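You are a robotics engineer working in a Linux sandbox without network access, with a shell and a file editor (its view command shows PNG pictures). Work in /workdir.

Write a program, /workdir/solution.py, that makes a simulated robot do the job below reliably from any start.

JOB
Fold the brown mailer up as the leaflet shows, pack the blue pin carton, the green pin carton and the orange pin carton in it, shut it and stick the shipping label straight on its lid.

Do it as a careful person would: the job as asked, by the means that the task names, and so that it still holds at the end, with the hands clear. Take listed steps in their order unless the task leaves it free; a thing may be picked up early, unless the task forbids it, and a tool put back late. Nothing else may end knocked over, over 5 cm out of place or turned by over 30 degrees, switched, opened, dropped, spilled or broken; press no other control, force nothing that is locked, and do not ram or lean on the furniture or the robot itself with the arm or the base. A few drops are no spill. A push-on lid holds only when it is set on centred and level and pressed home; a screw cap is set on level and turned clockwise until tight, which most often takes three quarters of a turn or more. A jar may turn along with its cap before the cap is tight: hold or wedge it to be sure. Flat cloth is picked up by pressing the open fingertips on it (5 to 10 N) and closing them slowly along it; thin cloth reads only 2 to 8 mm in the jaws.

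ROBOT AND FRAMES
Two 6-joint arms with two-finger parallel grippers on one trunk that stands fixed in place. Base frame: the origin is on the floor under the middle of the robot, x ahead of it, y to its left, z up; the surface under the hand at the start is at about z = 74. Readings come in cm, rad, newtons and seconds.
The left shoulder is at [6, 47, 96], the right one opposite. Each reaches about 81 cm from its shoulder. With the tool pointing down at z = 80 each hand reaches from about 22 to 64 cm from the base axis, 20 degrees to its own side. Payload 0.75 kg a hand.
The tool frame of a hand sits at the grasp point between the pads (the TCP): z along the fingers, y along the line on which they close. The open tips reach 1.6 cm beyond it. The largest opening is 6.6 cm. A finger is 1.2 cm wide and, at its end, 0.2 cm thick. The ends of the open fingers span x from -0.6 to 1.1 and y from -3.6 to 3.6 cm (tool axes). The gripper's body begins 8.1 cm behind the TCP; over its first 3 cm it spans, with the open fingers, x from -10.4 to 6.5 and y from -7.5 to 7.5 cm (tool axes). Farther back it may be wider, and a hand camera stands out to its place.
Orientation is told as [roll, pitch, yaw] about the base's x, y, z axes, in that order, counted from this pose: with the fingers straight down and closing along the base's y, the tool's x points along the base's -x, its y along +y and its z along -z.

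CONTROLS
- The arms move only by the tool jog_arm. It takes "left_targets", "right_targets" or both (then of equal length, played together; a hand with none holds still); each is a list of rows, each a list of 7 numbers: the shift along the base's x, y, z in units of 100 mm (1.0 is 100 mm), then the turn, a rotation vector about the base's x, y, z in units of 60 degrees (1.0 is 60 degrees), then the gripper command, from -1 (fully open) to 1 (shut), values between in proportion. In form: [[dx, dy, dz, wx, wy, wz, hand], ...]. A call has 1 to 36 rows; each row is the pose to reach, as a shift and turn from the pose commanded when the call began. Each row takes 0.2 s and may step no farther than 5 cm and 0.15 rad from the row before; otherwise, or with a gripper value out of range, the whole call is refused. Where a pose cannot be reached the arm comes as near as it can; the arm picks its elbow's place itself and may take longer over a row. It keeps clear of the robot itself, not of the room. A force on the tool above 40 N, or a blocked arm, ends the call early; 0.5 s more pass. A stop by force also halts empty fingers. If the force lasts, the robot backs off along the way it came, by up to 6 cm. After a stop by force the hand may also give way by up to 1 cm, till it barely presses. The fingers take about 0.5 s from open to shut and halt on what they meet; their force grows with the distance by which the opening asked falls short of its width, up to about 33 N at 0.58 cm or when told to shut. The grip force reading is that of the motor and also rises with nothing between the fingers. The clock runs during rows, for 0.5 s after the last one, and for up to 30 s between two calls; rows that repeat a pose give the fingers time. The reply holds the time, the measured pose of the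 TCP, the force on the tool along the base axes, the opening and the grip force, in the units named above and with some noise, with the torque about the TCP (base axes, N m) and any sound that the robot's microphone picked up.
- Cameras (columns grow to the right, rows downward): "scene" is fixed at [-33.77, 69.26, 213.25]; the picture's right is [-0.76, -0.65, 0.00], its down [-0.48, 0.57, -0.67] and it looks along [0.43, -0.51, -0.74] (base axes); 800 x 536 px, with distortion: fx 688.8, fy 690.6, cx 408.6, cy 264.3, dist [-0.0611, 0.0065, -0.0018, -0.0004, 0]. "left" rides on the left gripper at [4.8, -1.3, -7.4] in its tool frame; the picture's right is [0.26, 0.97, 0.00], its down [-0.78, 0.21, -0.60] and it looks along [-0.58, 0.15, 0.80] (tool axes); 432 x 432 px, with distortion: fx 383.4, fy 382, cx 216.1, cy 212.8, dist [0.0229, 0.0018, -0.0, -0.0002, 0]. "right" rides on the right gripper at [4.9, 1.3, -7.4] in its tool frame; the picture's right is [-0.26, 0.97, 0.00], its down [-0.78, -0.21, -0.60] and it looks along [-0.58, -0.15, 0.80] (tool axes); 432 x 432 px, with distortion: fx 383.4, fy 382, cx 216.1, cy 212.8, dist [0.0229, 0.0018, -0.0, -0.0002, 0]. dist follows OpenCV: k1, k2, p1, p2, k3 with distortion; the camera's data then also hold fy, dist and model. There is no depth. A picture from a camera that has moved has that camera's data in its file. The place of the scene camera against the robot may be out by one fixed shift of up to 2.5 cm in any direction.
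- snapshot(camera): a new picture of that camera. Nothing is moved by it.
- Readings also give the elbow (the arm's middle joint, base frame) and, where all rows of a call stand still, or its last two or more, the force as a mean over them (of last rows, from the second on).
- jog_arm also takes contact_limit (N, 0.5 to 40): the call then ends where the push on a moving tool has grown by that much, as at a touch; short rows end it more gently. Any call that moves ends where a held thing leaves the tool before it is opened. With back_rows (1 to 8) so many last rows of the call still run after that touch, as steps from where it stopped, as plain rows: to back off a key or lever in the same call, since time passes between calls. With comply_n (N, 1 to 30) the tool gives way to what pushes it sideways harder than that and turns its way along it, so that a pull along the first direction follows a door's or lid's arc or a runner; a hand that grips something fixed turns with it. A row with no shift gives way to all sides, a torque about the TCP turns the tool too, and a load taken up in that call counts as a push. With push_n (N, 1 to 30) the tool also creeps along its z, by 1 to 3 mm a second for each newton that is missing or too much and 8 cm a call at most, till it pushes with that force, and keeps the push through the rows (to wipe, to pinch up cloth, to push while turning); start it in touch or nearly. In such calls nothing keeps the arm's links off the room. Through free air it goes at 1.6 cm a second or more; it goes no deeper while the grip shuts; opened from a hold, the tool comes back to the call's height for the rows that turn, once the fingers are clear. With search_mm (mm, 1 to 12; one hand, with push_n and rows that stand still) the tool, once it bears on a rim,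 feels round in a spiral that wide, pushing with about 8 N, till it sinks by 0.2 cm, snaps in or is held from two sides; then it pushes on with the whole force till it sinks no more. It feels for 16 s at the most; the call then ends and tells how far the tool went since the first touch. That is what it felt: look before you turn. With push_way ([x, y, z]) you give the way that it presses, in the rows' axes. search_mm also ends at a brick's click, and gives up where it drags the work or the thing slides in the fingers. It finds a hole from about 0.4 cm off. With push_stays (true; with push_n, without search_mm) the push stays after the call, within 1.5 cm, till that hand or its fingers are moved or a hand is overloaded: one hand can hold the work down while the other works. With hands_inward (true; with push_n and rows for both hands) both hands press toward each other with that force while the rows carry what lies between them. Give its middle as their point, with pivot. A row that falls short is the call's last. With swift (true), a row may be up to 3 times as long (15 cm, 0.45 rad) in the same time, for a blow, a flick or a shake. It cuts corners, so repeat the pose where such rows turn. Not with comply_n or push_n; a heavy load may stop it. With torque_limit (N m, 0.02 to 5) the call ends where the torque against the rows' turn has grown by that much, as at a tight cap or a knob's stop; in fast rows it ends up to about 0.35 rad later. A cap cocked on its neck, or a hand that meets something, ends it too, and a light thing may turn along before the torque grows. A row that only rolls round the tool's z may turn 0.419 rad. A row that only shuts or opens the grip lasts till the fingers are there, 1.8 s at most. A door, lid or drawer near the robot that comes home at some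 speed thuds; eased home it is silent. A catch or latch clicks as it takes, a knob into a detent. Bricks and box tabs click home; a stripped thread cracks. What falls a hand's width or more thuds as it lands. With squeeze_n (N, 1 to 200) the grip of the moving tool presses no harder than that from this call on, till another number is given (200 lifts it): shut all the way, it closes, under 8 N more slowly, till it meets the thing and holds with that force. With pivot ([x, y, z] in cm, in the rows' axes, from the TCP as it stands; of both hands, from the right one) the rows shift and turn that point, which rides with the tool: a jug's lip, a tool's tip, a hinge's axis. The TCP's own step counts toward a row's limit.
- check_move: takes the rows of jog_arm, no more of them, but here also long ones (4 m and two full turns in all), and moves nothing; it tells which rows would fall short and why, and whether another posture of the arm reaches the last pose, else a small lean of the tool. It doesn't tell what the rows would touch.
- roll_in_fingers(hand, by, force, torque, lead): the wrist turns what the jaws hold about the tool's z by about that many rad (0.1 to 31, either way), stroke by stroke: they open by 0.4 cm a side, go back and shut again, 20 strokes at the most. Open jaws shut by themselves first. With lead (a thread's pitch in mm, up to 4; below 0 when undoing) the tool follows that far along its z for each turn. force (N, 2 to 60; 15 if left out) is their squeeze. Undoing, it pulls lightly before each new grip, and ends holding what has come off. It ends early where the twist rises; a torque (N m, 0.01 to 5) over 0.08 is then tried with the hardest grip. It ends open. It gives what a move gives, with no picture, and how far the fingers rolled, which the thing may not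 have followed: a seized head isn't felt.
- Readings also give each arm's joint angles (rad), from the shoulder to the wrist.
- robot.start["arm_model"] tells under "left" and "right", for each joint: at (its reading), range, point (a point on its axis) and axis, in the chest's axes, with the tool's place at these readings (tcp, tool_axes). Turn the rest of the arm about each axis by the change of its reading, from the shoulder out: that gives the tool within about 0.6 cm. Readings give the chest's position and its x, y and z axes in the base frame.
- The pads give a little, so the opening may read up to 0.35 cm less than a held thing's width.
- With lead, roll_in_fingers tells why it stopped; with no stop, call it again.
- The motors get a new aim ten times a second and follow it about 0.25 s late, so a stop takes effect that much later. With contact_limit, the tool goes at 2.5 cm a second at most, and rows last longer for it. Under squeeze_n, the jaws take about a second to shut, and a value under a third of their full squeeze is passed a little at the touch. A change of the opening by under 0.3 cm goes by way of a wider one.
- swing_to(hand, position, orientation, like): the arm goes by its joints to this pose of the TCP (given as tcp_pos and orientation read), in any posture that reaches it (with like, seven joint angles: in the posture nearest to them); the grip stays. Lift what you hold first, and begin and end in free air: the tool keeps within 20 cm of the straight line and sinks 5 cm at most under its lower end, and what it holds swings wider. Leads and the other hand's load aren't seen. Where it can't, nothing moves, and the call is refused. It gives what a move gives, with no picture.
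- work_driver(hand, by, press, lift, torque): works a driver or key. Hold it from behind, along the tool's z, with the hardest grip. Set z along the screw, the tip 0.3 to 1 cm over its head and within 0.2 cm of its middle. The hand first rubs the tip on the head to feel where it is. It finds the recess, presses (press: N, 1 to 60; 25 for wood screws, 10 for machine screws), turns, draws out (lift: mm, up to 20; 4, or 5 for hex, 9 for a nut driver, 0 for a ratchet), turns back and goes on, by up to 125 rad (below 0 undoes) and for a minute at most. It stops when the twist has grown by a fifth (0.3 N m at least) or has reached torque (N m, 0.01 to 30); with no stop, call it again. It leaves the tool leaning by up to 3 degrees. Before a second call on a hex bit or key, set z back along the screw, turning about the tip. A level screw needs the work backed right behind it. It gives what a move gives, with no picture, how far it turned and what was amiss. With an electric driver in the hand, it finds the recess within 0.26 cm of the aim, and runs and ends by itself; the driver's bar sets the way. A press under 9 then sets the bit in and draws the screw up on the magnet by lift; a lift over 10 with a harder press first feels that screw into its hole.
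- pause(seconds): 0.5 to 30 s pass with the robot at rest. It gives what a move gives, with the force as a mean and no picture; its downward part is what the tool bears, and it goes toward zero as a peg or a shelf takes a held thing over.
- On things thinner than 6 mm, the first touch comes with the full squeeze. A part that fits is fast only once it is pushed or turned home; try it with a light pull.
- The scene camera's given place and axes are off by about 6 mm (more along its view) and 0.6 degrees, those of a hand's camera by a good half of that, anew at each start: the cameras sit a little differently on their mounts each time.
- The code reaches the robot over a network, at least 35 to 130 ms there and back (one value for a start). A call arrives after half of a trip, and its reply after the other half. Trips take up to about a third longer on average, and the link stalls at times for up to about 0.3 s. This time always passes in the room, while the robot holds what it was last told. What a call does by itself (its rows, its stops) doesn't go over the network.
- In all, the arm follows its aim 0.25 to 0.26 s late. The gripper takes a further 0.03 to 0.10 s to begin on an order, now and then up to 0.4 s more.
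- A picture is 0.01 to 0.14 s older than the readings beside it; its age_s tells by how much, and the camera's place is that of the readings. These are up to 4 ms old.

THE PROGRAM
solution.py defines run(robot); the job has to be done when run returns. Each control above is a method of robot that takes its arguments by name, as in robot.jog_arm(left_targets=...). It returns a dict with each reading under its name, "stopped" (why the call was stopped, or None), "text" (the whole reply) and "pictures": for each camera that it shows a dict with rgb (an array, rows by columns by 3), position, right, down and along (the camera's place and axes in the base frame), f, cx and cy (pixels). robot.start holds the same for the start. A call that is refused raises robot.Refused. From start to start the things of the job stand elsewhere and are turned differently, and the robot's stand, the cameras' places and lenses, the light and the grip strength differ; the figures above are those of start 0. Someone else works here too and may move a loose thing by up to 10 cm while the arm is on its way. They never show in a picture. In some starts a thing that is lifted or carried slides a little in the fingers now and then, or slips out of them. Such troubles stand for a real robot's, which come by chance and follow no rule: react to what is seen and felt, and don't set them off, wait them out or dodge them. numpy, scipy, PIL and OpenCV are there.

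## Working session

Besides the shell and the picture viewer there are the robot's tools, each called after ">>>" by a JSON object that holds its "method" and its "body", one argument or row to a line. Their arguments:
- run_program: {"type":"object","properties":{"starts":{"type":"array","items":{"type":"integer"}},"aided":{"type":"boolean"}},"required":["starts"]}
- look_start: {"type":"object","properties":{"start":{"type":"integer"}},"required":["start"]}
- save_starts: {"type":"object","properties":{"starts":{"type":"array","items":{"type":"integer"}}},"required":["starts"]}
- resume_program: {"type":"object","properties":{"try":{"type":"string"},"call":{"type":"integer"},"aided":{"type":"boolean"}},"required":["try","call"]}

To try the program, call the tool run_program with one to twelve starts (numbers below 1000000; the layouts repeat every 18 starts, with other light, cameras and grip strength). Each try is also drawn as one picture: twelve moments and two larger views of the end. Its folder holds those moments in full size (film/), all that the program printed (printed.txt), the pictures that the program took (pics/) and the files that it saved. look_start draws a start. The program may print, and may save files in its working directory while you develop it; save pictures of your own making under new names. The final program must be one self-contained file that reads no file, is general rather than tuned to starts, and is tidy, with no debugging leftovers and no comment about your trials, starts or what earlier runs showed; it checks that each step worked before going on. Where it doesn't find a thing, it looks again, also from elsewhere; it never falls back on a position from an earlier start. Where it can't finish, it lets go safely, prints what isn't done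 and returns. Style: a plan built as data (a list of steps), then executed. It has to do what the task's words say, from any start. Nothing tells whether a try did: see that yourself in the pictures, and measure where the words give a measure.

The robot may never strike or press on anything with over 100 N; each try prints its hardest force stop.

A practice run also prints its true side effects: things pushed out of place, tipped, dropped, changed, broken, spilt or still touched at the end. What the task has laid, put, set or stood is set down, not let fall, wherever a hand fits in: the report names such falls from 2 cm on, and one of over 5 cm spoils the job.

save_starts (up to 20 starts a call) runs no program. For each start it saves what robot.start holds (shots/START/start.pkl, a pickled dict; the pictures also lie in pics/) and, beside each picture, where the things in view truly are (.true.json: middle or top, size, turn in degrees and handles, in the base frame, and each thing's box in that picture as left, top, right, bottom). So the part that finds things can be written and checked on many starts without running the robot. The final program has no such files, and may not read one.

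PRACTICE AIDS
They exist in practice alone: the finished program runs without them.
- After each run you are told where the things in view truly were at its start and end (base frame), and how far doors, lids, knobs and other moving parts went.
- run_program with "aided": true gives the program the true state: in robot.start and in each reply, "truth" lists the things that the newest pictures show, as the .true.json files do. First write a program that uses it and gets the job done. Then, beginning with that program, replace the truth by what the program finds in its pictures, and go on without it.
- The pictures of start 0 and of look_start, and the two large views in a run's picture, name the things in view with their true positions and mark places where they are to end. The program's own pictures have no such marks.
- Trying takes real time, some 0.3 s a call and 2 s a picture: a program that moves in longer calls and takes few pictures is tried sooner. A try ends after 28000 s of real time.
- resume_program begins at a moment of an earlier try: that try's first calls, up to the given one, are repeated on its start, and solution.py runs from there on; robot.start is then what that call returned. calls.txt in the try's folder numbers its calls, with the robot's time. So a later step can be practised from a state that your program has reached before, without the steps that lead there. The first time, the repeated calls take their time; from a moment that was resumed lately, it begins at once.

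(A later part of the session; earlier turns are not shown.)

```bash
cd /workdir; ls; ls dev runs; cat dev/arms.py
```

```text
dev
mont.py
pics
runs
shots
solution.py
start0
dev:
arms.py
cam0.py
chk.py
core0.py
core1.py
core2.py
devrun.py
dry.py
dz.py
e1.py
e2.py
e3.py
e4.py
e5.py
e6.py
e7.py
e8.py
fold1.py
fold2.py
grid.py
kin.py
kp.py
lay.py
mk.py
model.py
o1.py
opt.py
outline.py
p1.py
s1.py
sag.py
t1.py
t2.py
tab.py
x1.py
x2.py

runs:
002_start7
003_start7
004_start3
004_start7
005_start7
006_start7
007_start7
008_start7
009_start7
010_start7
011_start7
012_start7
013_start7
014_start7
015_start7
016_start7
017_start7
018_start7
019_start7
020_start7
021_start7
022_start7
023_start7
024_start7
025_start7
026_start7
027_start7
028_start7
029_start7
030_start7


UP, ZERO = np.array([0, 0, 1.0]), np.zeros(3)
STIFFNESS = np.array([75.0, 265, 227, 70, 108, 15])
PLAY = np.radians([0.3, 0.55, 0.4, 0.17, 0.1, 0.33])
TIP = np.array([0.5, 0, 1.6])


class Trouble(Exception):
    """A step cannot go on as planned."""


def jacobian(hand, q):
    T, J = forward(hand, q), np.zeros((6, 6))
    for j in range(6):
        U = forward(hand, q + 1e-5 * np.eye(6)[j])
        spin = U[:3, :3] @ T[:3, :3].T
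        J[:, j] = np.r_[(U[:3, 3] - T[:3, 3]) / 100, spin[2, 1], spin[0, 2], spin[1, 0]] / 1e-5
    return J


def sag(hand, q, J):
    """How far each soft joint has to be aimed beyond q to bear the arm's own weight."""
    T, shoulder, elbow, wrist = forward(hand, q, True)
    centre = T[:3, 3] - T[:3, 2] * 10
    torque = np.array([np.cross(centre - o, 7 * UP) @ J[3:, j] for j, o in enumerate([shoulder, shoulder, elbow] + [wrist] * 3)])
    torque *= [1, 1, 1.4, 1.1, 0.75, 1]
    torque[1] += np.cross(elbow - shoulder, 5.5 * UP) @ J[3:, 1]
    return torque / 100 / [55, 265, 250, 65, 130, 15]


def reachable(hand, T):
    q = inverse(hand, T)
    return q is not None and (q > Q_LOW).all() and (q < Q_HIGH).all()


def joints(hand, T):
    if not reachable(hand, T):
        raise Trouble(f'the {hand} hand cannot reach {T[:3, 3].round(1)}')
    return inverse(hand, T)


def between(A, B, t):
    return pose(A[:3, 3] + t * (B[:3, 3] - A[:3, 3]), turn(t * rotvec(B[:3, :3] @ A[:3, :3].T)) @ A[:3, :3])


def gap(A, B):
    return np.linalg.norm(A[:3, 3] - B[:3, 3]), np.linalg.norm(rotvec(B[:3, :3] @ A[:3, :3].T))


def tool(along, closing):
    z = unit(along)
    y = unit(np.asarray(closing, float) - z * np.dot(closing, z))
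    return np.c_[np.cross(y, z), y, z]


def tip(point, R, spot=TIP):
    """The tool pose with orientation R that brings this spot of the fingers to the point."""
    return pose(np.asarray(point, float) - R @ spot, R)


def shifted(T, by):
    return pose(T[:3, 3] + by, T[:3, :3])


def way(pose=None, push=None, width=None):
    """A waypoint: tool pose, force to exert there and opening of the jaws; None keeps what was."""
    return pose, push, width


class Arms:
    """Drives both soft arms along waypoints, making up for sag, joint friction and the forces they are to exert."""

    def __init__(self, robot):
        self.robot = robot
        self.offset = {h: np.zeros(6) for h in HANDS}
        self.bias = {h: np.zeros(6) for h in HANDS}
        self.read(robot.start)
        self.aim = {h: self.at(h) for h in HANDS}
        self.push = {h: ZERO for h in HANDS}
        self.width = {h: min(self.opening(h), 6.6) for h in HANDS}
        self.command = {h: pose(forward(h, q + sag(h, q, jacobian(h, q)))[:3, 3], DOWN) for h, q in self.q.items()}

    def read(self, reply):
        self.reply = reply
        self.raw = {h: pose(reply[h + '_tcp_pos'], from_rpy(reply[h + '_orientation'])) for h in HANDS}
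        self.q = {h: inverse(h, self.raw[h]) for h in HANDS}

    def at(self, hand):
        return forward(hand, self.q[hand] + self.offset[hand])

    def opening(self, hand):
        return self.reply[hand + '_grip_width']

    def force(self, hand):
        return np.array(self.reply[hand + '_ft_force'])

    def pause(self, seconds):
        self.read(self.robot.pause(seconds=seconds))

    def go(self, step=3.5, angle=0.12, hold=0, free=False, **paths):
        """Plays the hands' waypoints together, at most step cm and angle rad a row; free moves go swiftly by the joints."""
        if free:
            step, angle = 6.0, 0.24
        paths = {h: [way(w) if isinstance(w, np.ndarray) else w for w in (p if isinstance(p, list) else [p])] for h, p in paths.items()}
        now = {h: (self.aim[h], self.push[h], self.width[h]) for h in HANDS}
        rows = {h: [] for h in HANDS}
        for i in range(max(map(len, paths.values()))):
            goal = {h: tuple(a if b is None else np.asarray(b, float) for a, b in zip(now[h], (paths.get(h, [])[i:] or [way()])[0])) for h in HANDS}
            track = {h: self.track(h, now[h][0], goal[h][0], free) for h in HANDS}
            pace = [np.max([gap(track[h](t), track[h](t + 0.25)) for t in (0, 0.25, 0.5, 0.75)], 0) * 4 / [step, angle] for h in HANDS]
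            count = int(max(np.max(pace), *(np.linalg.norm(goal[h][1] - now[h][1]) / 6 for h in HANDS)) - 1e-6) + 1
            for h in HANDS:
                (_, f0, w0), (_, f1, w1) = now[h], goal[h]
                rows[h] += [(track[h](t), f0 + t * (f1 - f0), w0 + t * (w1 - w0)) for t in np.arange(1, count + 1) / count]
            now = goal
        commands = {h: self.commands(h, rows[h] + rows[h][-1:] * hold, h in paths) for h in HANDS}
        for h in HANDS:
            self.aim[h], self.push[h], self.width[h] = now[h]
        for first in range(0, len(commands['left']), 36):
            self.send({h: commands[h][first:first + 36] for h in HANDS}, free)

    @staticmethod
    def track(hand, A, B, by_joints):
        if not by_joints:
            return lambda t: between(A, B, t)
        qa, qb = joints(hand, A), joints(hand, B)

        def at(t):
            return pose(A[:3, 3] + t * (B[:3, 3] - A[:3, 3]), forward(hand, qa + t * (qb - qa))[:3, :3])
        return at

    def commands(self, hand, rows, moving):
        last_q, last_push, play, out = self.q[hand] + self.offset[hand], self.push[hand], np.zeros(6), []
        for T, push, width in rows:
            q = joints(hand, T)
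            J = jacobian(hand, q)
            if moving:
                play = np.clip(play + 3 * (q - last_q) + J[:3].T @ (push - last_push) / STIFFNESS, -PLAY, PLAY)
            last_q, last_push = q, push
            lead = play + sag(hand, q, J) + self.bias[hand] + J[:3].T @ push / STIFFNESS
            out.append((forward(hand, q - self.offset[hand] + lead), float(np.clip(1 - width / 3.3, -1, 1))))
        return out

    def send(self, commands, swift):
        targets = {}
        for h, rows in commands.items():
            start = self.command[h]
            targets[h + '_targets'] = [[*map(float, (T[:3, 3] - start[:3, 3]) / 10), *map(float, rotvec(T[:3, :3] @ start[:3, :3].T) / np.radians(60)), grip]
                                       for T, grip in rows]
        self.read(self.robot.jog_arm(**targets, swift=swift))
        self.command = {h: rows[-1][0] for h, rows in commands.items()}
        if self.reply['stopped']:
            for h in HANDS:
                self.command[h], self.aim[h], self.push[h] = self.raw[h], self.at(h), ZERO
            raise Trouble(f'the arms were stopped: {self.reply["stopped"]}')

    def settle(self, *hands, within=0.25):
        """Corrects what is left between aim and reading while the hands hang free."""
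        off = [h for h in hands if gap(self.at(h), self.aim[h])[0] > within]
        for h in off:
            self.bias[h] = self.bias[h] + 0.6 * (inverse(h, self.aim[h]) - self.offset[h] - self.q[h])
        if off:
            self.go(**{h: self.aim[h] for h in off})
```

```bash
cd /workdir; cat dev/model.py; cat dev/devrun.py; cat dev/mk.py
```

```text
def mirrored(half):
    return half + [(u, -v) for u, v in half[::-1]]


def mailer_panels():
    """Name -> (parent, point on the crease, crease axis, outline) in the flat blank: u toward the lid, v to the left."""
    panels = {
        'base': (None, (0, 0), (0, 1), mirrored([(-5.65, 10.82), (5.65, 10.82)])),
        'front': ('base', (-5.65, 0), (0, 1), mirrored([(-12.95, 10.52), (-5.65, 10.52)])),
        'back': ('base', (5.65, 0), (0, -1), mirrored([(5.65, 10.52), (12.96, 10.52)])),
        'lid': ('back', (12.96, 0), (0, -1), mirrored([(12.96, 9.65), (23.88, 9.65)])),
        'tuck': ('lid', (23.88, 0), (0, -1), mirrored([(23.88, 9.17), (28.2, 9.17), (29.3, 8.88), (30.1, 8.07), (30.4, 6.97)]))}
    ear = [(5.98, 10.49), (5.98, 15.35), (6.35, 15.73), (11.15, 15.73), (12.55, 13.4), (12.75, 10.49)]
    wing = [(13.25, 9.7), (13.5, 11.2), (14.1, 12.6), (15.0, 13.85), (16.3, 15.0), (17.8, 16.05), (20.95, 16.05), (23.1, 9.7)]
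    for hand, s in SIDE.items():
        for name, parent, v0, outline in (
                ('front ear', 'front', 10.49, [(-u, v) for u, v in ear[::-1]]), ('back ear', 'back', 10.49, ear), ('wing', 'lid', 9.7, wing),
                ('outer', 'base', 10.82, [(-5.82, 10.82), (-5.82, 18.13), (5.82, 18.13), (5.82, 10.82)]),
                ('top', hand + ' outer', 18.13, [(-5.4, 18.13), (-5.4, 18.82), (5.4, 18.82), (5.4, 18.13)]),
                ('inner', hand + ' top', 18.82, [(-5.37, 18.82), (-5.12, 25.97), (5.12, 25.97), (5.37, 18.82)])):
            panels[hand + ' ' + name] = (parent, (0, s * v0), (s, 0), [(u, s * v) for u, v in outline][::int(s)])
    return panels


PANELS = mailer_panels()
CARD = 0.3


def panel_frames(folds):
    """For each panel, the motion from the flat blank to its place when the creases stand at these angles (degrees)."""
    frames = {}
    for name, (parent, point, axis, _) in PANELS.items():
        R, p = turn(np.radians(folds.get(name, 0.0)) * np.r_[axis, 0.0]), np.r_[point, CARD / 2]
        frames[name] = frames.get(parent, np.eye(4)) @ pose(p - R @ p, R)
    return frames


import pickle, builtins, copy
np.set_printoptions(precision=2,suppress=True,linewidth=200)
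if not DRY:
    _out=open('out.txt','w')
    def print(*a,**k): builtins.print(*a,file=_out,flush=True,**k)
OFF={'right':np.radians([-1.2,0.5,-1.0,3.2,-0.7,1.2]),'left':np.radians([0,-0.6,1.2,0,-1.0,-1.0])}
SHORT={'front wall':'front','back wall':'back','lid':'lid','tuck flap':'tuck'}
for _s in HANDS:
    for _n,_k in(('outer wall','outer'),('wall top','top'),('inner wall','inner'),('front ear','front ear'),('back ear','back ear'),('lid wing','wing')): SHORT[_s+' '+_n]=_s+' '+_k
class Tap:
    def __init__(s,robot): s.r=robot; s.start=robot.start; s.Refused=robot.Refused; s.log=[('start',None,robot.start)]; s.truth={t['name']:t for t in robot.start.get('truth',[])}; s.base=0; s.fresh=set()
    def __getattr__(s,n):
        def f(**k):
            r=getattr(s.r,n)(**k); s.log.append((n,k,r)); s.truth.update({t['name']:t for t in r.get('truth',[])}); s.fresh={t['name'] for t in r.get('truth',[])}
            extra=[l for l in r['text'].split('\n') if l.strip() and not l.startswith(('left_','right_','chest','clock','left joints','right joints','stops so'))]
            if extra and n!='snapshot': print('   !',s.base+len(s.log)-1,extra)
            return r
        return f
def true_folds(job):
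    R=job.arms.robot; t=R.truth; f={k:t['brown mailer '+n]['now'] for n,k in SHORT.items() if 'brown mailer '+n in t}
    for w,sg,kids in(('back',1,('left back ear','right back ear','lid')),('front',-1,('left front ear','right front ear'))):
        if 'brown mailer '+w+' wall' not in R.fresh and 'brown mailer' in R.fresh:
            for k in kids:
                if 'brown mailer '+k in R.fresh and abs(f[k])<8:
                    p=apply(inv(true_pose(job)),t['brown mailer '+k]['centre']); f[w]=np.degrees(np.arctan2(p[2]-0.15,sg*p[0]-5.65)); break
    return f
def true_pose(job): m=job.arms.robot.truth['brown mailer']; return pose([m['centre'][0],m['centre'][1],74.0],rz(np.radians(m['yaw']+90)))
def S(job,tag='',*hands):
    if DRY: return
    a=job.arms; R=a.robot; m=R.truth.get('brown mailer'); ab=lambda k:k if ' ' not in k else k[0].upper()+''.join(w[0] for w in k.split()[1:])
    o=f'[{R.base+len(R.log)-1}] {tag}'
    for h in hands: o+=f' {h[0]}: e{a.at(h)[:3,3]-a.aim[h][:3,3]} F{a.force(h).round(0)} w{a.opening(h)}'
    if m: o+=f" | {m['centre']} y{m['yaw']+90:.0f} t{m['tilt']:.0f} "+' '.join(f"{ab(k)}{'=' if any(SHORT.get(n[13:])==k for n in R.fresh) else '~'}{v:.0f}" for k,v in true_folds(job).items() if abs(v)>1.5)
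    print(o)
def run(robot):
    tap=Tap(robot); job=Job(tap); a=job.arms; marks={}
    if USE_OFF: a.offset=dict(OFF); a.aim={h:a.at(h) for h in HANDS}
    if RESUME:
        tap.base,da,dj,tr=pickle.loads(RESUME[1]); a.__dict__.update(da); job.__dict__.update(dj); tap.truth={**tr,**tap.truth}
    def mark(n):
        marks[n]=pickle.dumps((tap.base+len(tap.log)-1,{k:v for k,v in a.__dict__.items() if k not in('robot','reply','raw','q')},{k:v for k,v in job.__dict__.items() if k not in NOSAVE},tap.truth))
        pickle.dump(marks,open('marks.pkl','wb')); print('==',n,'call',tap.base+len(tap.log)-1,'t',a.reply['clock'])
    try:
        names=['_'.join([p[0].__name__]+[str(x).replace(' ','') for x in p[1:]]) for p in PLAN]
        names=[n+('' if n not in names[:i] else str(names[:i].count(n)+1)) for i,n in enumerate(names)]
        for n,p in list(zip(names,PLAN))[names.index(RESUME[2]) if RESUME else 0:]:
            mark(n)
            if n==STOP: break
            p[0](job,*p[1:])
        else: mark('end')
    except Exception:
        import traceback; print(traceback.format_exc()[-900:])
    finally: pickle.dump(tap.log,open('log.pkl','wb'))
import sys,pickle,glob
a=sys.argv[1:]; res=None; stop=None
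if '%' in a: i=a.index('%'); stop=a[i+1]; a=a[:i]+a[i+2:]
if '@' in a:
    i=a.index('@'); t,m=a[i+1],a[i+2]; first=a[i+3] if len(a)>i+3 else m; a=a[:i]
    d=glob.glob(f'/workdir/runs/{t}*')[0]; M=pickle.load(open(d+'/marks.pkl','rb')); res=(m,M[m],first)
    print('try',d.split('/')[-1],'call',pickle.loads(M[m])[0])
open('/workdir/solution.py','w').write(f'RESUME={res!r}\nDRY=False\nSTOP={stop!r}\n'+''.join(open(f).read() for f in ['kin.py','arms.py','model.py']+a+['devrun.py']))
```

```bash
cd /workdir; cat dev/fold2.py; cat dev/x1.py; cat dev/x2.py
```

```text
TABLE = 74.0
U, V = np.array([1.0, 0, 0]), np.array([0, 1.0, 0])
OTHER = {'left': 'right', 'right': 'left'}
USE_OFF = True
FLAP = 64
NOSAVE = ('arms',)


def cos(a):
    return np.cos(np.radians(a))


def sin(a):
    return np.sin(np.radians(a))


def leaning(azimuth, lean):
    """The pointing direction of a tool whose wrist leans by so many degrees toward this azimuth."""
    return -np.array([cos(azimuth) * sin(lean), sin(azimuth) * sin(lean), cos(lean)])


class Job:
    def __init__(self, robot):
        self.arms = Arms(robot)
        self.tray, self.folds, self.lane = None, {}, 3.0

    def look(self):
        if not DRY:
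            self.arms.robot.snapshot(camera='scene')
            self.tray, self.folds = true_pose(self), true_folds(self)
            S(self, 'look')

    def aimed(self, point, along, closing, spot=TIP):
        return self.tray @ tip(point, tool(along, closing), spot)

    def toward(self, vector):
        return self.tray[:3, :3] @ vector


def stand_by(job, hand):
    s = SIDE[hand]
    return job.aimed([-5, s * 24, 14], leaning(s * 100, 15), V)


def press(job, force, width=0.0, rise=6.0, **poses):
    arms = job.arms
    arms.go(free=True, **{h: way(shifted(T, rise * UP), ZERO, width) for h, T in poses.items()})
    arms.go(step=2, **{h: shifted(T, 0.6 * UP) for h, T in poses.items()})
    arms.settle(*poses)
    arms.go(step=0.4, **{h: way(T, -6 * UP) for h, T in poses.items()})
    arms.go(**{h: way(arms.at(h), -force * UP) for h in poses})
    S(job, 'press', *poses)


def let_go(job, *hands, rise=11.0):
    arms = job.arms
    if hands:
        arms.go(**{h: [way(None, ZERO), shifted(arms.aim[h], rise * UP)] for h in hands})


def wall_hold(job, hand):
    s = SIDE[hand]
    return job.aimed([0.5, s * 17.3, CARD], leaning(s * 90, 45), s * U, np.array([1.0, 0, 1.6]))


def base_hold(job, hand):
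    s = SIDE[hand]
    return job.aimed([-1.0, s * 6.0, CARD], leaning(s * 115, 5), -V)


def slide(job, goal, hands, carried=()):
    arms, start = job.arms, job.tray
    paths = {}
    for h in hands + carried:
        grip = inv(start) @ arms.aim[h]
        poses = [between(start, goal, t) @ grip for t in np.linspace(0, 1, 5)]
        down = arms.push[h] * UP
        paths[h] = [way(B, down + 0.4 * abs(down[2]) * unit(B[:3, 3] - A[:3, 3])) for A, B in zip(poses, poses[1:])] + [way(None, down)]
    arms.go(step=1.5, angle=0.06, **paths)
    job.tray = goal
    S(job, 'slid', *hands)


def place_blank(job):
    job.look()
    press(job, 10, 4.0, **{h: job.aimed([0, s * 13.5, CARD], leaning(s * 90, 20), s * U, np.array([1.0, 0, 1.6])) for h, s in SIDE.items()})
    slide(job, pose([32, job.lane, TABLE]), HANDS)
    let_go(job, *HANDS)
    job.look()


def squeeze_flaps(job, angle=75, load=10.0):
    """Presses on the edges of both side flaps at once, so that they buckle up at their inner creases."""
    arms = job.arms
    slip = {h: np.zeros(3) for h in HANDS}

    def finger(hand, a, back=0.0, up=0.0):
        s = SIDE[hand]
        point = [0.5, s * (18.7 + (7.27 + back) * cos(a)), (7.27 + back) * sin(a) + up] + slip[hand]
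        return job.aimed(point, leaning(s * 90, 10 + 0.2 * a), V, TIP + [0, s * 3.3, 0])

    def astray(hand):
        return job.tray[:3, :3].T @ (arms.at(hand)[:3, 3] - finger(hand, 0)[:3, 3])

    def thrust(hand, a, force):
        return job.toward([0, -SIDE[hand] * force * cos(a), -force * sin(a)])
    arms.go(free=True, **{h: way(finger(h, 0, 1.0, 6), ZERO, 6.6) for h in HANDS})
    arms.go(step=2, **{h: finger(h, 0, 1.0, 0.6) for h in HANDS})
    arms.settle(*HANDS, within=0.2)
    arms.go(step=0.4, **{h: way(finger(h, 0, 1.0), -7 * UP) for h in HANDS})
    for h in HANDS:
        slip[h] += astray(h) * UP
    S(job, f'land', *HANDS)
    arms.go(step=0.3, **{h: [way(finger(h, 0), thrust(h, 0, load) - 5 * UP), way(None, thrust(h, 0, load) - 2 * UP)] for h in HANDS})
    for h in HANDS:
        slip[h] += astray(h) * V
    S(job, f'load {slip}', *HANDS)
    job.moving = [h + ' inner' for h in HANDS]
    arms.go(step=1, **{h: [way(finger(h, a), thrust(h, a, load - a / 20) + UP * cos(a)) for a in np.linspace(0, angle, 9)[1:]] for h in HANDS})
    job.folds.update({h + ' inner': angle for h in HANDS})
    S(job, 'up', *HANDS)
    arms.go(step=1.5, **{h: way(finger(h, angle, 1.5), ZERO) for h in HANDS})
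    job.folds.update({h + ' inner': 32 for h in HANDS})
    S(job, 'off', *HANDS)


def flap_grip(job, hand, u, lean, angle=FLAP, r=4.8, out=0.0):
    s = SIDE[hand]
    along = -np.array([0, s * cos(angle), sin(angle)])
    normal = np.array([0, sin(angle), -s * cos(angle)])
    R = turn(normal * np.radians(lean)) @ tool(along, normal)
    return job.tray @ pose([u, s * 18.7, 0.15] - r * along + s * out * normal, R)


def take_flap_paths(job, hand, u, lean):
    s = SIDE[hand]
    grip = flap_grip(job, hand, u, lean)
    spot = TIP + [0, s * 3.3, 0]
    outside = [tip(apply(job.tray, [u, s * v, h]), grip[:3, :3], spot) for v, h in ((27.2, 6), (27.0, 1.2))]
    return [way(outside[0], ZERO, 6.6), outside[1], flap_grip(job, hand, u, lean, r=5.1, out=1.0), way(grip, None, 2.0), way(None, None, 0.0)]


def rock(job, u, angle):
    """Rocks the blank that both hands hold over the crease at u, so that the table bends the wall beyond it."""
    arms = job.arms
    grips = {h: inv(job.tray) @ arms.aim[h] for h in HANDS}
    job.moving = list(PANELS)

    def at(hand, a):
        R = ry(np.radians(a) * np.sign(u))
        return way(job.tray @ pose(np.array([u, 0, 0]) - R @ [u, 0, 0], R) @ grips[hand], job.toward([np.sign(u) * 2.0 * (a > 0), 0, -7 if a > 0 else -2]))
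    arms.go(step=2, angle=0.1, hold=6, **{h: [at(h, a) for a in np.linspace(0, angle, 6)] for h in HANDS})
    S(job, 'rocked', *HANDS)
    arms.go(step=2, angle=0.13, **{h: [at(h, a) for a in np.linspace(angle, 0, 5)[1:]] for h in HANDS})
    job.folds['back' if u > 0 else 'front'] = 0.5 * (angle - 7)
    job.moving = []
    S(job, 'flat', *HANDS)


def drop_flaps(job, *hands):
    arms = job.arms
    job.moving = [h + ' inner' for h in HANDS]
    arms.go(**{h: [way(None, ZERO, 3.0), way(None, None, 6.0), arms.aim[h] @ pose([0, 0, -7])] for h in hands})
    job.folds.update({h + ' inner': 32 for h in hands})
    job.moving = []


def bear_down(job, hand, force):
    arms = job.arms
    arms.go(step=0.4, **{hand: way(shifted(arms.aim[hand], -0.7 * UP), -6 * UP)})
    arms.go(**{hand: way(arms.at(hand), -force * UP)})
    S(job, 'bears', hand)


def start_back(job):
    arms = job.arms
    job.moving = [h + ' inner' for h in HANDS]
    arms.go(step=2, angle=0.14, hold=2, **{h: take_flap_paths(job, h, 3.7, -3) for h in HANDS})
    job.folds.update({h + ' inner': FLAP for h in HANDS})
    S(job, 'pinched', *HANDS)
    rock(job, 5.65, 55)
    drop_flaps(job, 'left')
    job.moving = [h + ' inner' for h in HANDS]
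    bear_down(job, 'right', 12)
    job.look()


def raise_back(job):
    arms = job.arms

    def finger(a, off=0.8, v=7.3):
        along = leaning(np.interp(a, (30, 70, 110, 150), (95, 90, 75, 62)), np.interp(a, (25, 55, 150), (63, 75, 68)))
        return job.aimed([5.65 + 22.6 * cos(a) + off * sin(a), v, 0.15 + 22.6 * sin(a) - off * cos(a)], along, U)
    arms.go(free=True, left=way(shifted(finger(22, 5.5, 15.5), 6 * UP), ZERO, 0.0))
    arms.go(left=[finger(22, 5.5, 12), finger(22, 5.5)])
    S(job, 'under', 'left')
    job.moving = list(PANELS)
    for stage in (np.linspace(22, 90, 7), np.linspace(100, 146, 5)):
        arms.go(step=3, left=[finger(a) for a in stage])
        job.folds['back'] = min(stage[-1], 137)
        S(job, 'raising', 'left', 'right')
    arms.pause(9)
    S(job, 'held', 'left')
    arms.go(left=[finger(a) for a in range(135, 64, -10)] + [finger(65, v=21)])
    job.folds['back'] = 79
    job.moving = []
    job.look()


def carry(job):
    arms = job.arms
    goal = pose([44, job.lane, TABLE])
    grip = inv(job.tray) @ arms.aim['right']
    arms.go(free=True, left=stand_by(job, 'left'), right=way(None, ZERO))
    job.moving = list(PANELS)
    arms.go(step=2, right=shifted(goal @ grip, 0.3 * UP))
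    job.tray = goal
    drop_flaps(job, 'right')
    job.look()


def lift_front(job, angle=70, load=12.0):
    arms = job.arms
    slip = np.zeros(3)

    def finger(a, back=0.0, up=0.0):
        point = [-5.65 - (7.3 + back) * cos(a), -8.3, (7.3 + back) * sin(a) + up] + slip
        return job.tray @ tip(point, ry(-np.radians(9 + 0.15 * a)) @ tool(leaning(90, 18), U), np.array([1.0, -1.5, 1.6]))

    def astray():
        return job.tray[:3, :3].T @ (arms.at('left')[:3, 3] - finger(0)[:3, 3])

    def thrust(a):
        return job.toward([load * cos(a), 0, -load * sin(a)])
    hold = job.aimed([2.7, -10.7, CARD], leaning(-94, 50), -U, np.array([1.0, 0, 1.6]))
    arms.go(free=True, left=[job.aimed([-12, 20, 12], leaning(100, 15), V), way(finger(0, 1.0, 6), ZERO, 3.0)], right=[stand_by(job, 'right'), shifted(hold, job.toward([-2, -4, 8]))])
    press(job, 22, rise=4, right=hold)
    arms.go(step=2, left=finger(0, 1.0, 0.6))
    arms.settle('left', within=0.2)
    arms.go(step=0.4, left=way(finger(0, 1.0), -7 * UP))
    slip += astray() * UP
    S(job, 'land', 'left')
    down = arms.push['right']
    arms.go(step=0.3, left=[way(finger(0), thrust(0) - 5 * UP), way(None, thrust(0) - 2 * UP)], right=way(None, down - 0.6 * thrust(0)))
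    slip += astray() * U
    S(job, f'load {slip}', 'left', 'right')
    job.moving = ['front']
    angles = np.linspace(0, angle, 9)[1:]
    arms.go(step=1, left=[way(finger(a), thrust(a) + 2.5 * UP * cos(a)) for a in angles], right=[way(None, down - 0.6 * thrust(0) * cos(a)) for a in angles])
    job.folds['front'] = angle
    S(job, 'up', 'left', 'right')
    arms.go(step=1.5, left=way(finger(angle, 1.5), ZERO), right=way(None, down))
    job.folds['front'] = 33
    job.moving = []
    S(job, 'off', 'left')


def bend_front(job):
    arms = job.arms

    def finger(a, r=5.5, off=0.4):
        R = ry(-np.radians(np.interp(a, (25, 70, 140), (14, 24, 15)))) @ tool(leaning(90, 18), U)
        return job.tray @ tip([-5.65 - r * cos(a) - off * sin(a), -7.5, 0.15 + r * sin(a) - off * cos(a)], R)
    arms.go(step=2.5, left=[way(finger(42, 10.5), None, 0.0), finger(15, 8.8)])
    job.moving = ['front']
    for stage, end in (([finger(22, 7.2), finger(35, 6.0)] + [finger(a) for a in np.linspace(50, 90, 4)], 90), ([finger(a) for a in np.linspace(105, 142, 4)], 137)):
        arms.go(step=1.2, left=stage)
        job.folds['front'] = end
        S(job, 'front', 'left', 'right')
    arms.pause(9)
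    S(job, 'held', 'left')
    arms.go(step=1.5, left=[finger(a) for a in (120, 100, 80)] + [finger(70, 5.5, 1.5), shifted(finger(70, 5.5, 1.5), 6 * UP)])
    job.folds['front'] = 80
    job.moving = []
    job.look()


def ear_finger(job, hand, wall, a, up=0.0):
    s, w = SIDE[hand], 1 if wall == 'back' else -1
    frame = panel_frames(job.folds)[wall]
    point = apply(frame, [w * (5.65 + 4.6), s * (10.49 + 4.0 * cos(a) + 0.6 * sin(a)), 0.15 + 4.0 * sin(a) - 0.6 * cos(a)]) + up * UP
    if wall == 'front':
        return job.aimed(point, leaning(s * 90, 20), s * U)
    azimuth, lean, roll = (np.interp(a, (10, 50, 95, 150), k) for k in ((95, 105, 150, 182), (48, 36, 24, 31), (-15, -30, -45, -40)))
    along = leaning(s * azimuth, lean)
    return job.aimed(point, along, turn(along * np.radians(s * roll)) @ np.cross(UP, along))


def fold_ears(job, hand):
    arms, s = job.arms, SIDE[hand]
    for wall in ('back', 'front'):
        name = f'{hand} {wall} ear'
        start = ear_finger(job, hand, wall, -15)
        outside = shifted(start, job.toward([0, s * 4, 2.5]))
        arms.go(free=True, **{hand: [way(shifted(outside, job.toward([-3, s * 3, 4])), ZERO, 0.0), outside]})
        arms.go(step=2, **{hand: start})
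        job.moving = [name]
        arms.go(step=1.3, **{hand: [ear_finger(job, hand, wall, a) for a in np.linspace(5, 165, 9)]})
        job.folds[name] = 160
        S(job, name, hand)
        arms.pause(2)
        arms.go(step=1.5, **{hand: [ear_finger(job, hand, wall, 130), ear_finger(job, hand, wall, 100, 1)]})
        job.folds[name] = 88
        job.moving = []
        arms.go(**{hand: shifted(arms.aim[hand], job.toward([0, s * 6, 5]))})
        S(job, 'off', hand)
    job.look()


def hold_base(job, hand):
    arms = job.arms
    let_go(job, *[h for h in HANDS if arms.push[h].any()])
    arms.go(free=True, **{h: stand_by(job, h) for h in HANDS})
    arms.go(free=True, **{hand: way(shifted(base_hold(job, hand), job.toward([-5, SIDE[hand] * 14, 13])), ZERO, 0.0)})
    press(job, 18, rise=11, **{hand: base_hold(job, hand)})


def roll_side(job, hand):
    arms, s, holder = job.arms, SIDE[hand], OTHER[hand]

    arms.go(free=True, **{hand: stand_by(job, hand)})

    def finger(outer, inner, r, tilt, width=0.0, off=0.4):
        flap = outer + inner
        point = [-1.5, s * (10.82 + 7.75 * cos(outer) + r * cos(flap) + off * sin(flap)), 0.15 + 7.75 * sin(outer) + r * sin(flap) - off * cos(flap)]
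        R = rx(-s * np.radians(tilt)) @ tool(leaning(180, min(4 + 0.5 * outer, 22)), V)
        return way(job.tray @ tip(point, R, TIP - [0, s * width / 2, 0]), None, width)
    start = job.folds[hand + ' inner'] + job.folds.get(hand + ' top', 0)
    job.moving = [hand + ' inner', hand + ' outer', hand + ' top']
    arms.go(step=2.5, **{hand: [finger(0, start, 11, 22, off=2), finger(0, start, 7.5, 22, off=2), finger(0, start, 4.5, 22, off=1.5)]})
    for stage in ([finger(0, 80, 4.5, 20), finger(15, 85, 4.6, 16), finger(30, 85, 4.6, 12)], [finger(a, 85, 4.8, 8) for a in (45, 60, 75, 90)]):
        arms.go(step=1.2, **{hand: stage})
        S(job, 'outer', hand)
    job.folds.update({hand + ' outer': 90, hand + ' inner': 85})
    arms.go(step=1.2, **{hand: [finger(90, 85, 5, 0, 0.0), finger(90, 85, 5.2, 0, 3.3), finger(90, 85, 5.2, 0, 6.6)]})
    S(job, 'opened', hand)

    def jaws(z, width, v):
        return way(job.aimed([-1.5, s * v, z], leaning(180, 22), V), None, width)
    arms.go(**{holder: [way(None, ZERO), shifted(arms.aim[holder], 4 * UP), shifted(arms.aim[holder], job.toward([0, -s * 2, 9]))]})
    arms.go(free=True, **{holder: shifted(arms.aim[holder], job.toward([-4, -s * 10, 2]))})
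    arms.go(step=1.2, **{hand: jaws(3.5, 6.6, 8.7)})
    job.folds[hand + ' inner'] = 135
    S(job, 'down', hand)
    arms.go(step=0.4, hold=3, **{hand: jaws(3.0, 0.0, 10.47)})
    job.folds.update({hand + ' top': 90, hand + ' inner': 90})
    S(job, 'squeezed', hand)
    arms.go(hold=1, **{hand: jaws(3.0, 3.0, 10.47)})
    arms.go(**{hand: jaws(11, 3.0, 10.47)})
    job.moving = []
    job.look()


def carton_grip(centre, yaw, hand='left'):
    for lean in range(0, 41, 5):
        best = []
        for flip in (0, 180):
            long = np.array([cos(yaw + flip), sin(yaw + flip), 0])
            home = np.sign(long @ (np.array([6, 47, 0]) - centre))
            T = tip([centre[0], centre[1], TABLE + 0.45], tool(-UP - np.tan(np.radians(lean)) * home * long, np.cross(UP, long)))
            if reachable(hand, T) and reachable(hand, shifted(T, 8 * UP + 1.5 * unit(T[:3, 3] - [6, 47, 96]))):
                best.append((abs(inverse(hand, T)[5]), flip, T))
        if best:
            return min(best)[2]


def park(job):
    arms = job.arms
    job.look()
    if DRY:
        return
    for x in (42, 34, 26):
        for attempt in range(3):
            job.look()
            things = sorted((t for n, t in arms.robot.truth.items() if n.endswith('carton') and t['centre'][1] < 42), key=lambda t: -t['centre'][1])
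            if not things:
                return
            t = things[0]
            c = np.array(t['centre'])
            grip = carton_grip(c, t['yaw'])
            arms.go(free=True, left=way(shifted(grip, 5 * UP), ZERO, 5.5))
            arms.go(step=2, left=[grip, way(None, None, 0.0)], hold=3)
            S(job, t['name'], 'left')
            held = inv(pose(c, rz(np.radians(t['yaw'])))) @ grip
            spots = [pose([x, 48, c[2] + 0.15], rz(np.radians(a))) @ held for a in (90, -90)]
            spot = min((T for T in spots if reachable('left', T)), key=lambda T: abs(inverse('left', T)[5] - inverse('left', grip)[5]))
            try:
                arms.go(left=[shifted(grip, 2.8 * UP), shifted(spot, 2.8 * UP), shifted(spot, UP), spot], hold=1)
            except Trouble:
                arms.go(left=way(shifted(arms.aim['left'], 6 * UP), None, 5.5))
                arms.go(free=True, left=pose([35, 45, 90], DOWN))
                continue
            arms.go(left=[way(None, None, 5.0), way(), shifted(spot, 6 * UP)])
            break


PLAN = [(park,), (place_blank,), (squeeze_flaps,), (start_back,), (raise_back,), (carry,), (lift_front,), (bend_front,), (fold_ears, 'left'), (hold_base, 'left'), (fold_ears, 'right'), (roll_side, 'right'), (hold_base, 'right'), (roll_side, 'left')]


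def ear_finger(job, hand, wall, a, up=0.0, h=3.2):
    s, w = SIDE[hand], 1 if wall == 'back' else -1
    frame = panel_frames(job.folds)[wall]
    point = apply(frame, [w * (5.65 + h), s * (10.49 + 4.2 * cos(a) + 0.6 * sin(a)), 0.15 + 4.2 * sin(a) - 0.6 * cos(a)]) + up * UP
    if wall == 'front':
        return job.aimed(point, leaning(s * 85, 20), s * U)
    azimuth, lean, roll = (np.interp(a, (10, 50, 95, 150), k) for k in ((95, 105, 150, 182), (48, 36, 24, 31), (-15, -30, -45, -40)))
    along = leaning(s * azimuth, lean)
    return job.aimed(point, along, turn(along * np.radians(s * roll)) @ np.cross(UP, along))


def ear(job, hand, wall):
    arms, s = job.arms, SIDE[hand]
    job.look()
    name = f'{hand} {wall} ear'
    start = ear_finger(job, hand, wall, -15 if wall == 'back' else -28)
    outside = shifted(start, job.toward([0, s * 4, 3.5]))
    arms.go(free=True, **{hand: [way(job.aimed([-12, s * 20, 12], leaning(s * 100, 15), V), ZERO, 0.0)] * (wall == 'back') + [shifted(outside, job.toward([-3, s * 3, 4])), outside]})
    arms.go(step=2, **{hand: start})
    job.moving = [name]
    for stage in ((5, 15), (30, 45), (65, 85, 105), (125, 145, 165)):
        arms.go(step=1.3, **{hand: [ear_finger(job, hand, wall, a) for a in stage]})
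        job.folds[name] = stage[-1]
        S(job, f'ear {stage[-1]}', hand)
        if stage[-1] == 45 and not DRY:
            arms.robot.snapshot(camera='scene')
    arms.pause(1)
    arms.go(step=1.5, **{hand: [ear_finger(job, hand, wall, 130), ear_finger(job, hand, wall, 100, 2)]})
    job.folds[name] = 88
    arms.go(**{hand: shifted(arms.aim[hand], job.toward([-3 * (wall == 'back'), s * 6, 6]))})
    job.moving = []


def push_lid(job):
    arms = job.arms
    job.look()

    def finger(a, off=0.8, v=7.0):
        return job.aimed([5.65 + 20 * cos(a) + off * sin(a), v, 0.15 + 20 * sin(a) - off * cos(a)], leaning(92, 72), U)
    arms.go(free=True, left=finger(52, v=24))
    job.moving = ['back', 'lid', 'tuck']
    arms.go(left=[finger(52), finger(70), finger(93), finger(93), finger(65), finger(65, v=24)])
    job.folds['back'] = 78
    job.moving = []


def wall_grip(job, hand, a=90, r=5.0, v=6.5):
    s = SIDE[hand]
    normal = np.array([sin(a), 0, cos(a)])
    R = turn(normal * np.radians(-s * 20)) @ tool([cos(a), 0, -sin(a)], -s * normal)
    return job.tray @ pose([-5.65 - r * cos(a), s * v, 0.15 + r * sin(a)], R)


def hold_front(job, hand):
    arms, s = job.arms, SIDE[hand]
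    job.look()
    job.moving = ['front']
    arms.go(**{hand: [way(None, ZERO), shifted(arms.aim[hand], job.toward([-2, s * 2, 4])), shifted(arms.aim[hand], job.toward([-5, s * 6, 11]))]})
    arms.go(free=True, **{hand: way(wall_grip(job, hand, 80, 11.5), ZERO, 5.0), OTHER[hand]: stand_by(job, OTHER[hand])})
    arms.go(step=2, hold=2, **{hand: [wall_grip(job, hand, 78), way(None, None, 2.0), way(None, None, 0.0)]})
    arms.go(**{hand: way(wall_grip(job, hand, 89), -5 * UP)})
    bear_down(job, hand, 14)
    job.folds['front'] = 89
    job.look()


def raise_side(job, hand):
    arms, s, holder = job.arms, SIDE[hand], OTHER[hand]

    def grip(outer, flap, r, lean=10, width=0.0):
        along = -np.array([0, s * cos(flap), sin(flap)])
        normal = np.array([0, sin(flap), -s * cos(flap)])
        R = turn(normal * np.radians(-lean)) @ tool(along, normal)
        return way(job.tray @ tip([-1.0, s * (10.82 + 7.31 * cos(outer)), 0.15 + 7.31 * sin(outer)] - r * along, R, TIP + [0, s * max(width - 0.3, 0) / 2, 0]), None, width)
    job.moving = [hand + ' inner', hand + ' outer', hand + ' top', 'front']
    path = take_flap_paths(job, hand, -0.5, 0)
    arms.go(free=True, **{hand: path[0]})
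    arms.go(step=2, angle=0.14, hold=2, **{hand: path[1:]})
    S(job, 'pinched', hand)
    arms.go(step=1.5, **{hand: [grip(25, 64, 3.8, 3), grip(55, 75, 3.9, 5), grip(88, 92, 3.9, 5)]})
    S(job, 'raised', hand)
    arms.go(step=1.5, **{hand: [grip(85, 92, 3.9, 5, 2), grip(72, 84, 3.9, 5, 5.5), grip(72, 80, 1.5, 5, 5.5), grip(72, 80, -0.1, 5, 5.5)]})
    S(job, 'deep', hand)
    arms.go(hold=3, step=0.7, **{hand: grip(72, 80, -0.1, 5)})
    S(job, 'clamped', hand)
    for stage in (((50, 95),), ((18, 108),), ((40, 108),)):
        arms.go(step=1.5, **{hand: [grip(o, f, -0.1) for o, f in stage]})
        S(job, f'at {stage[-1]}', hand)
    arms.go(step=2.5, **{hand: [grip(40, 108, 0.5, 10, 2.0), grip(40, 105, 4, 10, 3.0), grip(38, 100, 9.5, 10, 3.0)]})
    job.folds.update({hand + ' outer': 40, hand + ' top': 40, hand + ' inner': 15})
    job.look()


def roll_side(job, hand):
    arms, s, holder = job.arms, SIDE[hand], OTHER[hand]

    def caliper(bend, out=0.0, up=0.0, d=4.0, most=6.6):
        """The jaws astride the side wall's top, one tip on the outer wall and one on the flap, which is bent in so far."""
        lean = min(90 - bend / 2, 55)
        width = min(2 * d * cos(bend / 2) + 1.0 * sin(bend / 2), most)
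        R = rx(-s * np.radians(lean)) @ tool(leaning(180, np.interp(lean, (0, 35, 55), (12, 12, 6))), V)
        return way(job.tray @ tip([-0.8, s * (11.0 + out), 7.7 - d + up], R, TIP + [0, s * width / 2, 0]), None, width)
    job.moving = [hand + ' inner', hand + ' outer', hand + ' top', 'front']
    arms.go(free=True, **{hand: caliper(70, 12.5, 8, most=1)})
    arms.go(step=2, **{hand: [caliper(70, 10.5, 1.5, most=1), caliper(70, 8, -1.0, most=1), caliper(70, 5.5, -0.3, most=3), caliper(70, 4.5, 0.2)]})
    S(job, 'near', hand, holder)
    for stage in (((70, 4),), ((90, 4), (110, 4)), ((130, 4), (150, 4)), ((165, 4.3),)):
        arms.go(step=1.2, **{hand: [caliper(b, d=d) for b, d in stage]})
        b = stage[-1][0]
        job.folds.update({hand + ' outer': 90, hand + ' top': max(b - 95, 0), hand + ' inner': min(b, 95)})
        S(job, f'bend {b}', hand, holder)


def seat(job, hand):
    arms, s, holder = job.arms, SIDE[hand], OTHER[hand]

    def jaws(h, width, down=0):
        return way(job.tray @ tip([-0.8, s * (11.0 - max(width, 1) / 2), h], tool(leaning(180, 12), V)), -down * UP, width)
    arms.go(step=1, hold=2, **{hand: [jaws(3.0, 3.6), jaws(3.0, 0)]})
    S(job, 'squeezed', hand)
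    for k in range(2):
        w = arms.opening(hand)
        h = (3.0, 2.5, 2.0, 1.5, 1.5, 1.5)[k]
        arms.go(step=1, hold=3, **{hand: [jaws(h, w + 0.9), jaws(h, w + 0.9), jaws(h, 0, 6), jaws(h, 0, 24)]})
        S(job, 'squeezed', hand)
    arms.go(hold=1, **{hand: way(None, ZERO, 3.5)})
    S(job, 'loose', hand)
    arms.go(**{hand: shifted(arms.aim[hand], 9 * UP)})
    job.moving = []
    arms.go(free=True, **{hand: stand_by(job, hand)})
    job.look()


def leave(job, hand):
    arms = job.arms
    job.moving = ['front']
    arms.go(**{hand: [way(None, ZERO, 3.0), way(None, None, 5.0), arms.aim[hand] @ pose([0, 0, -7])]})
    job.look()


def setup(job):
    job.tray = pose([44, job.lane, TABLE])
    job.folds = {'front': 71, 'back': 73, 'left inner': 30, 'right inner': 30}
    job.arms.aim = {'right': job.aimed([2.7, -10.7, CARD], leaning(-94, 50), -U), 'left': job.aimed([-10, -7, 11], leaning(110, 25), U)}


PLAN = [(setup,), (ear, 'left', 'back'), (hold_front, 'right'), (ear, 'left', 'front'), (push_lid,), (raise_side, 'left'), (roll_side, 'left'), (seat, 'left'), (leave, 'right')]


def over(job):
    arms = job.arms
    job.look()

    def finger(a, r=5.8, off=0.4):
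        R = ry(-np.radians(np.interp(a, (25, 70, 140), (14, 24, 10)))) @ tool(leaning(90, 18), U)
        return job.tray @ tip([-5.65 - r * cos(a) - off * sin(a), -5.0, 0.15 + r * sin(a) - off * cos(a)], R)
    arms.go(step=2.5, left=[shifted(finger(60, 5.8, 1.5), 6 * UP), finger(60, 5.8, 1.5)])
    job.moving = ['front']
    for stage in ((75, 90, 105, 120), (135,), (145,), (155,), (165,), (175,), (185,)):
        arms.go(step=1.2, left=[finger(a) for a in stage], hold=1)
        job.folds['front'] = stage[-1]
        S(job, f'front {stage[-1]}', 'left', 'right')
        if np.linalg.norm(arms.force('left')) > 25:
            break
    arms.pause(5)
    S(job, 'held', 'left')
    arms.go(step=1.5, left=[finger(a) for a in (150, 120, 100, 80)] + [finger(70, 5.5, 1.5), shifted(finger(70, 5.5, 1.5), 6 * UP)])
    job.moving = []
    job.look()
    arms.pause(5)
    job.look()


PLAN = [(setup,), (over,)]
```

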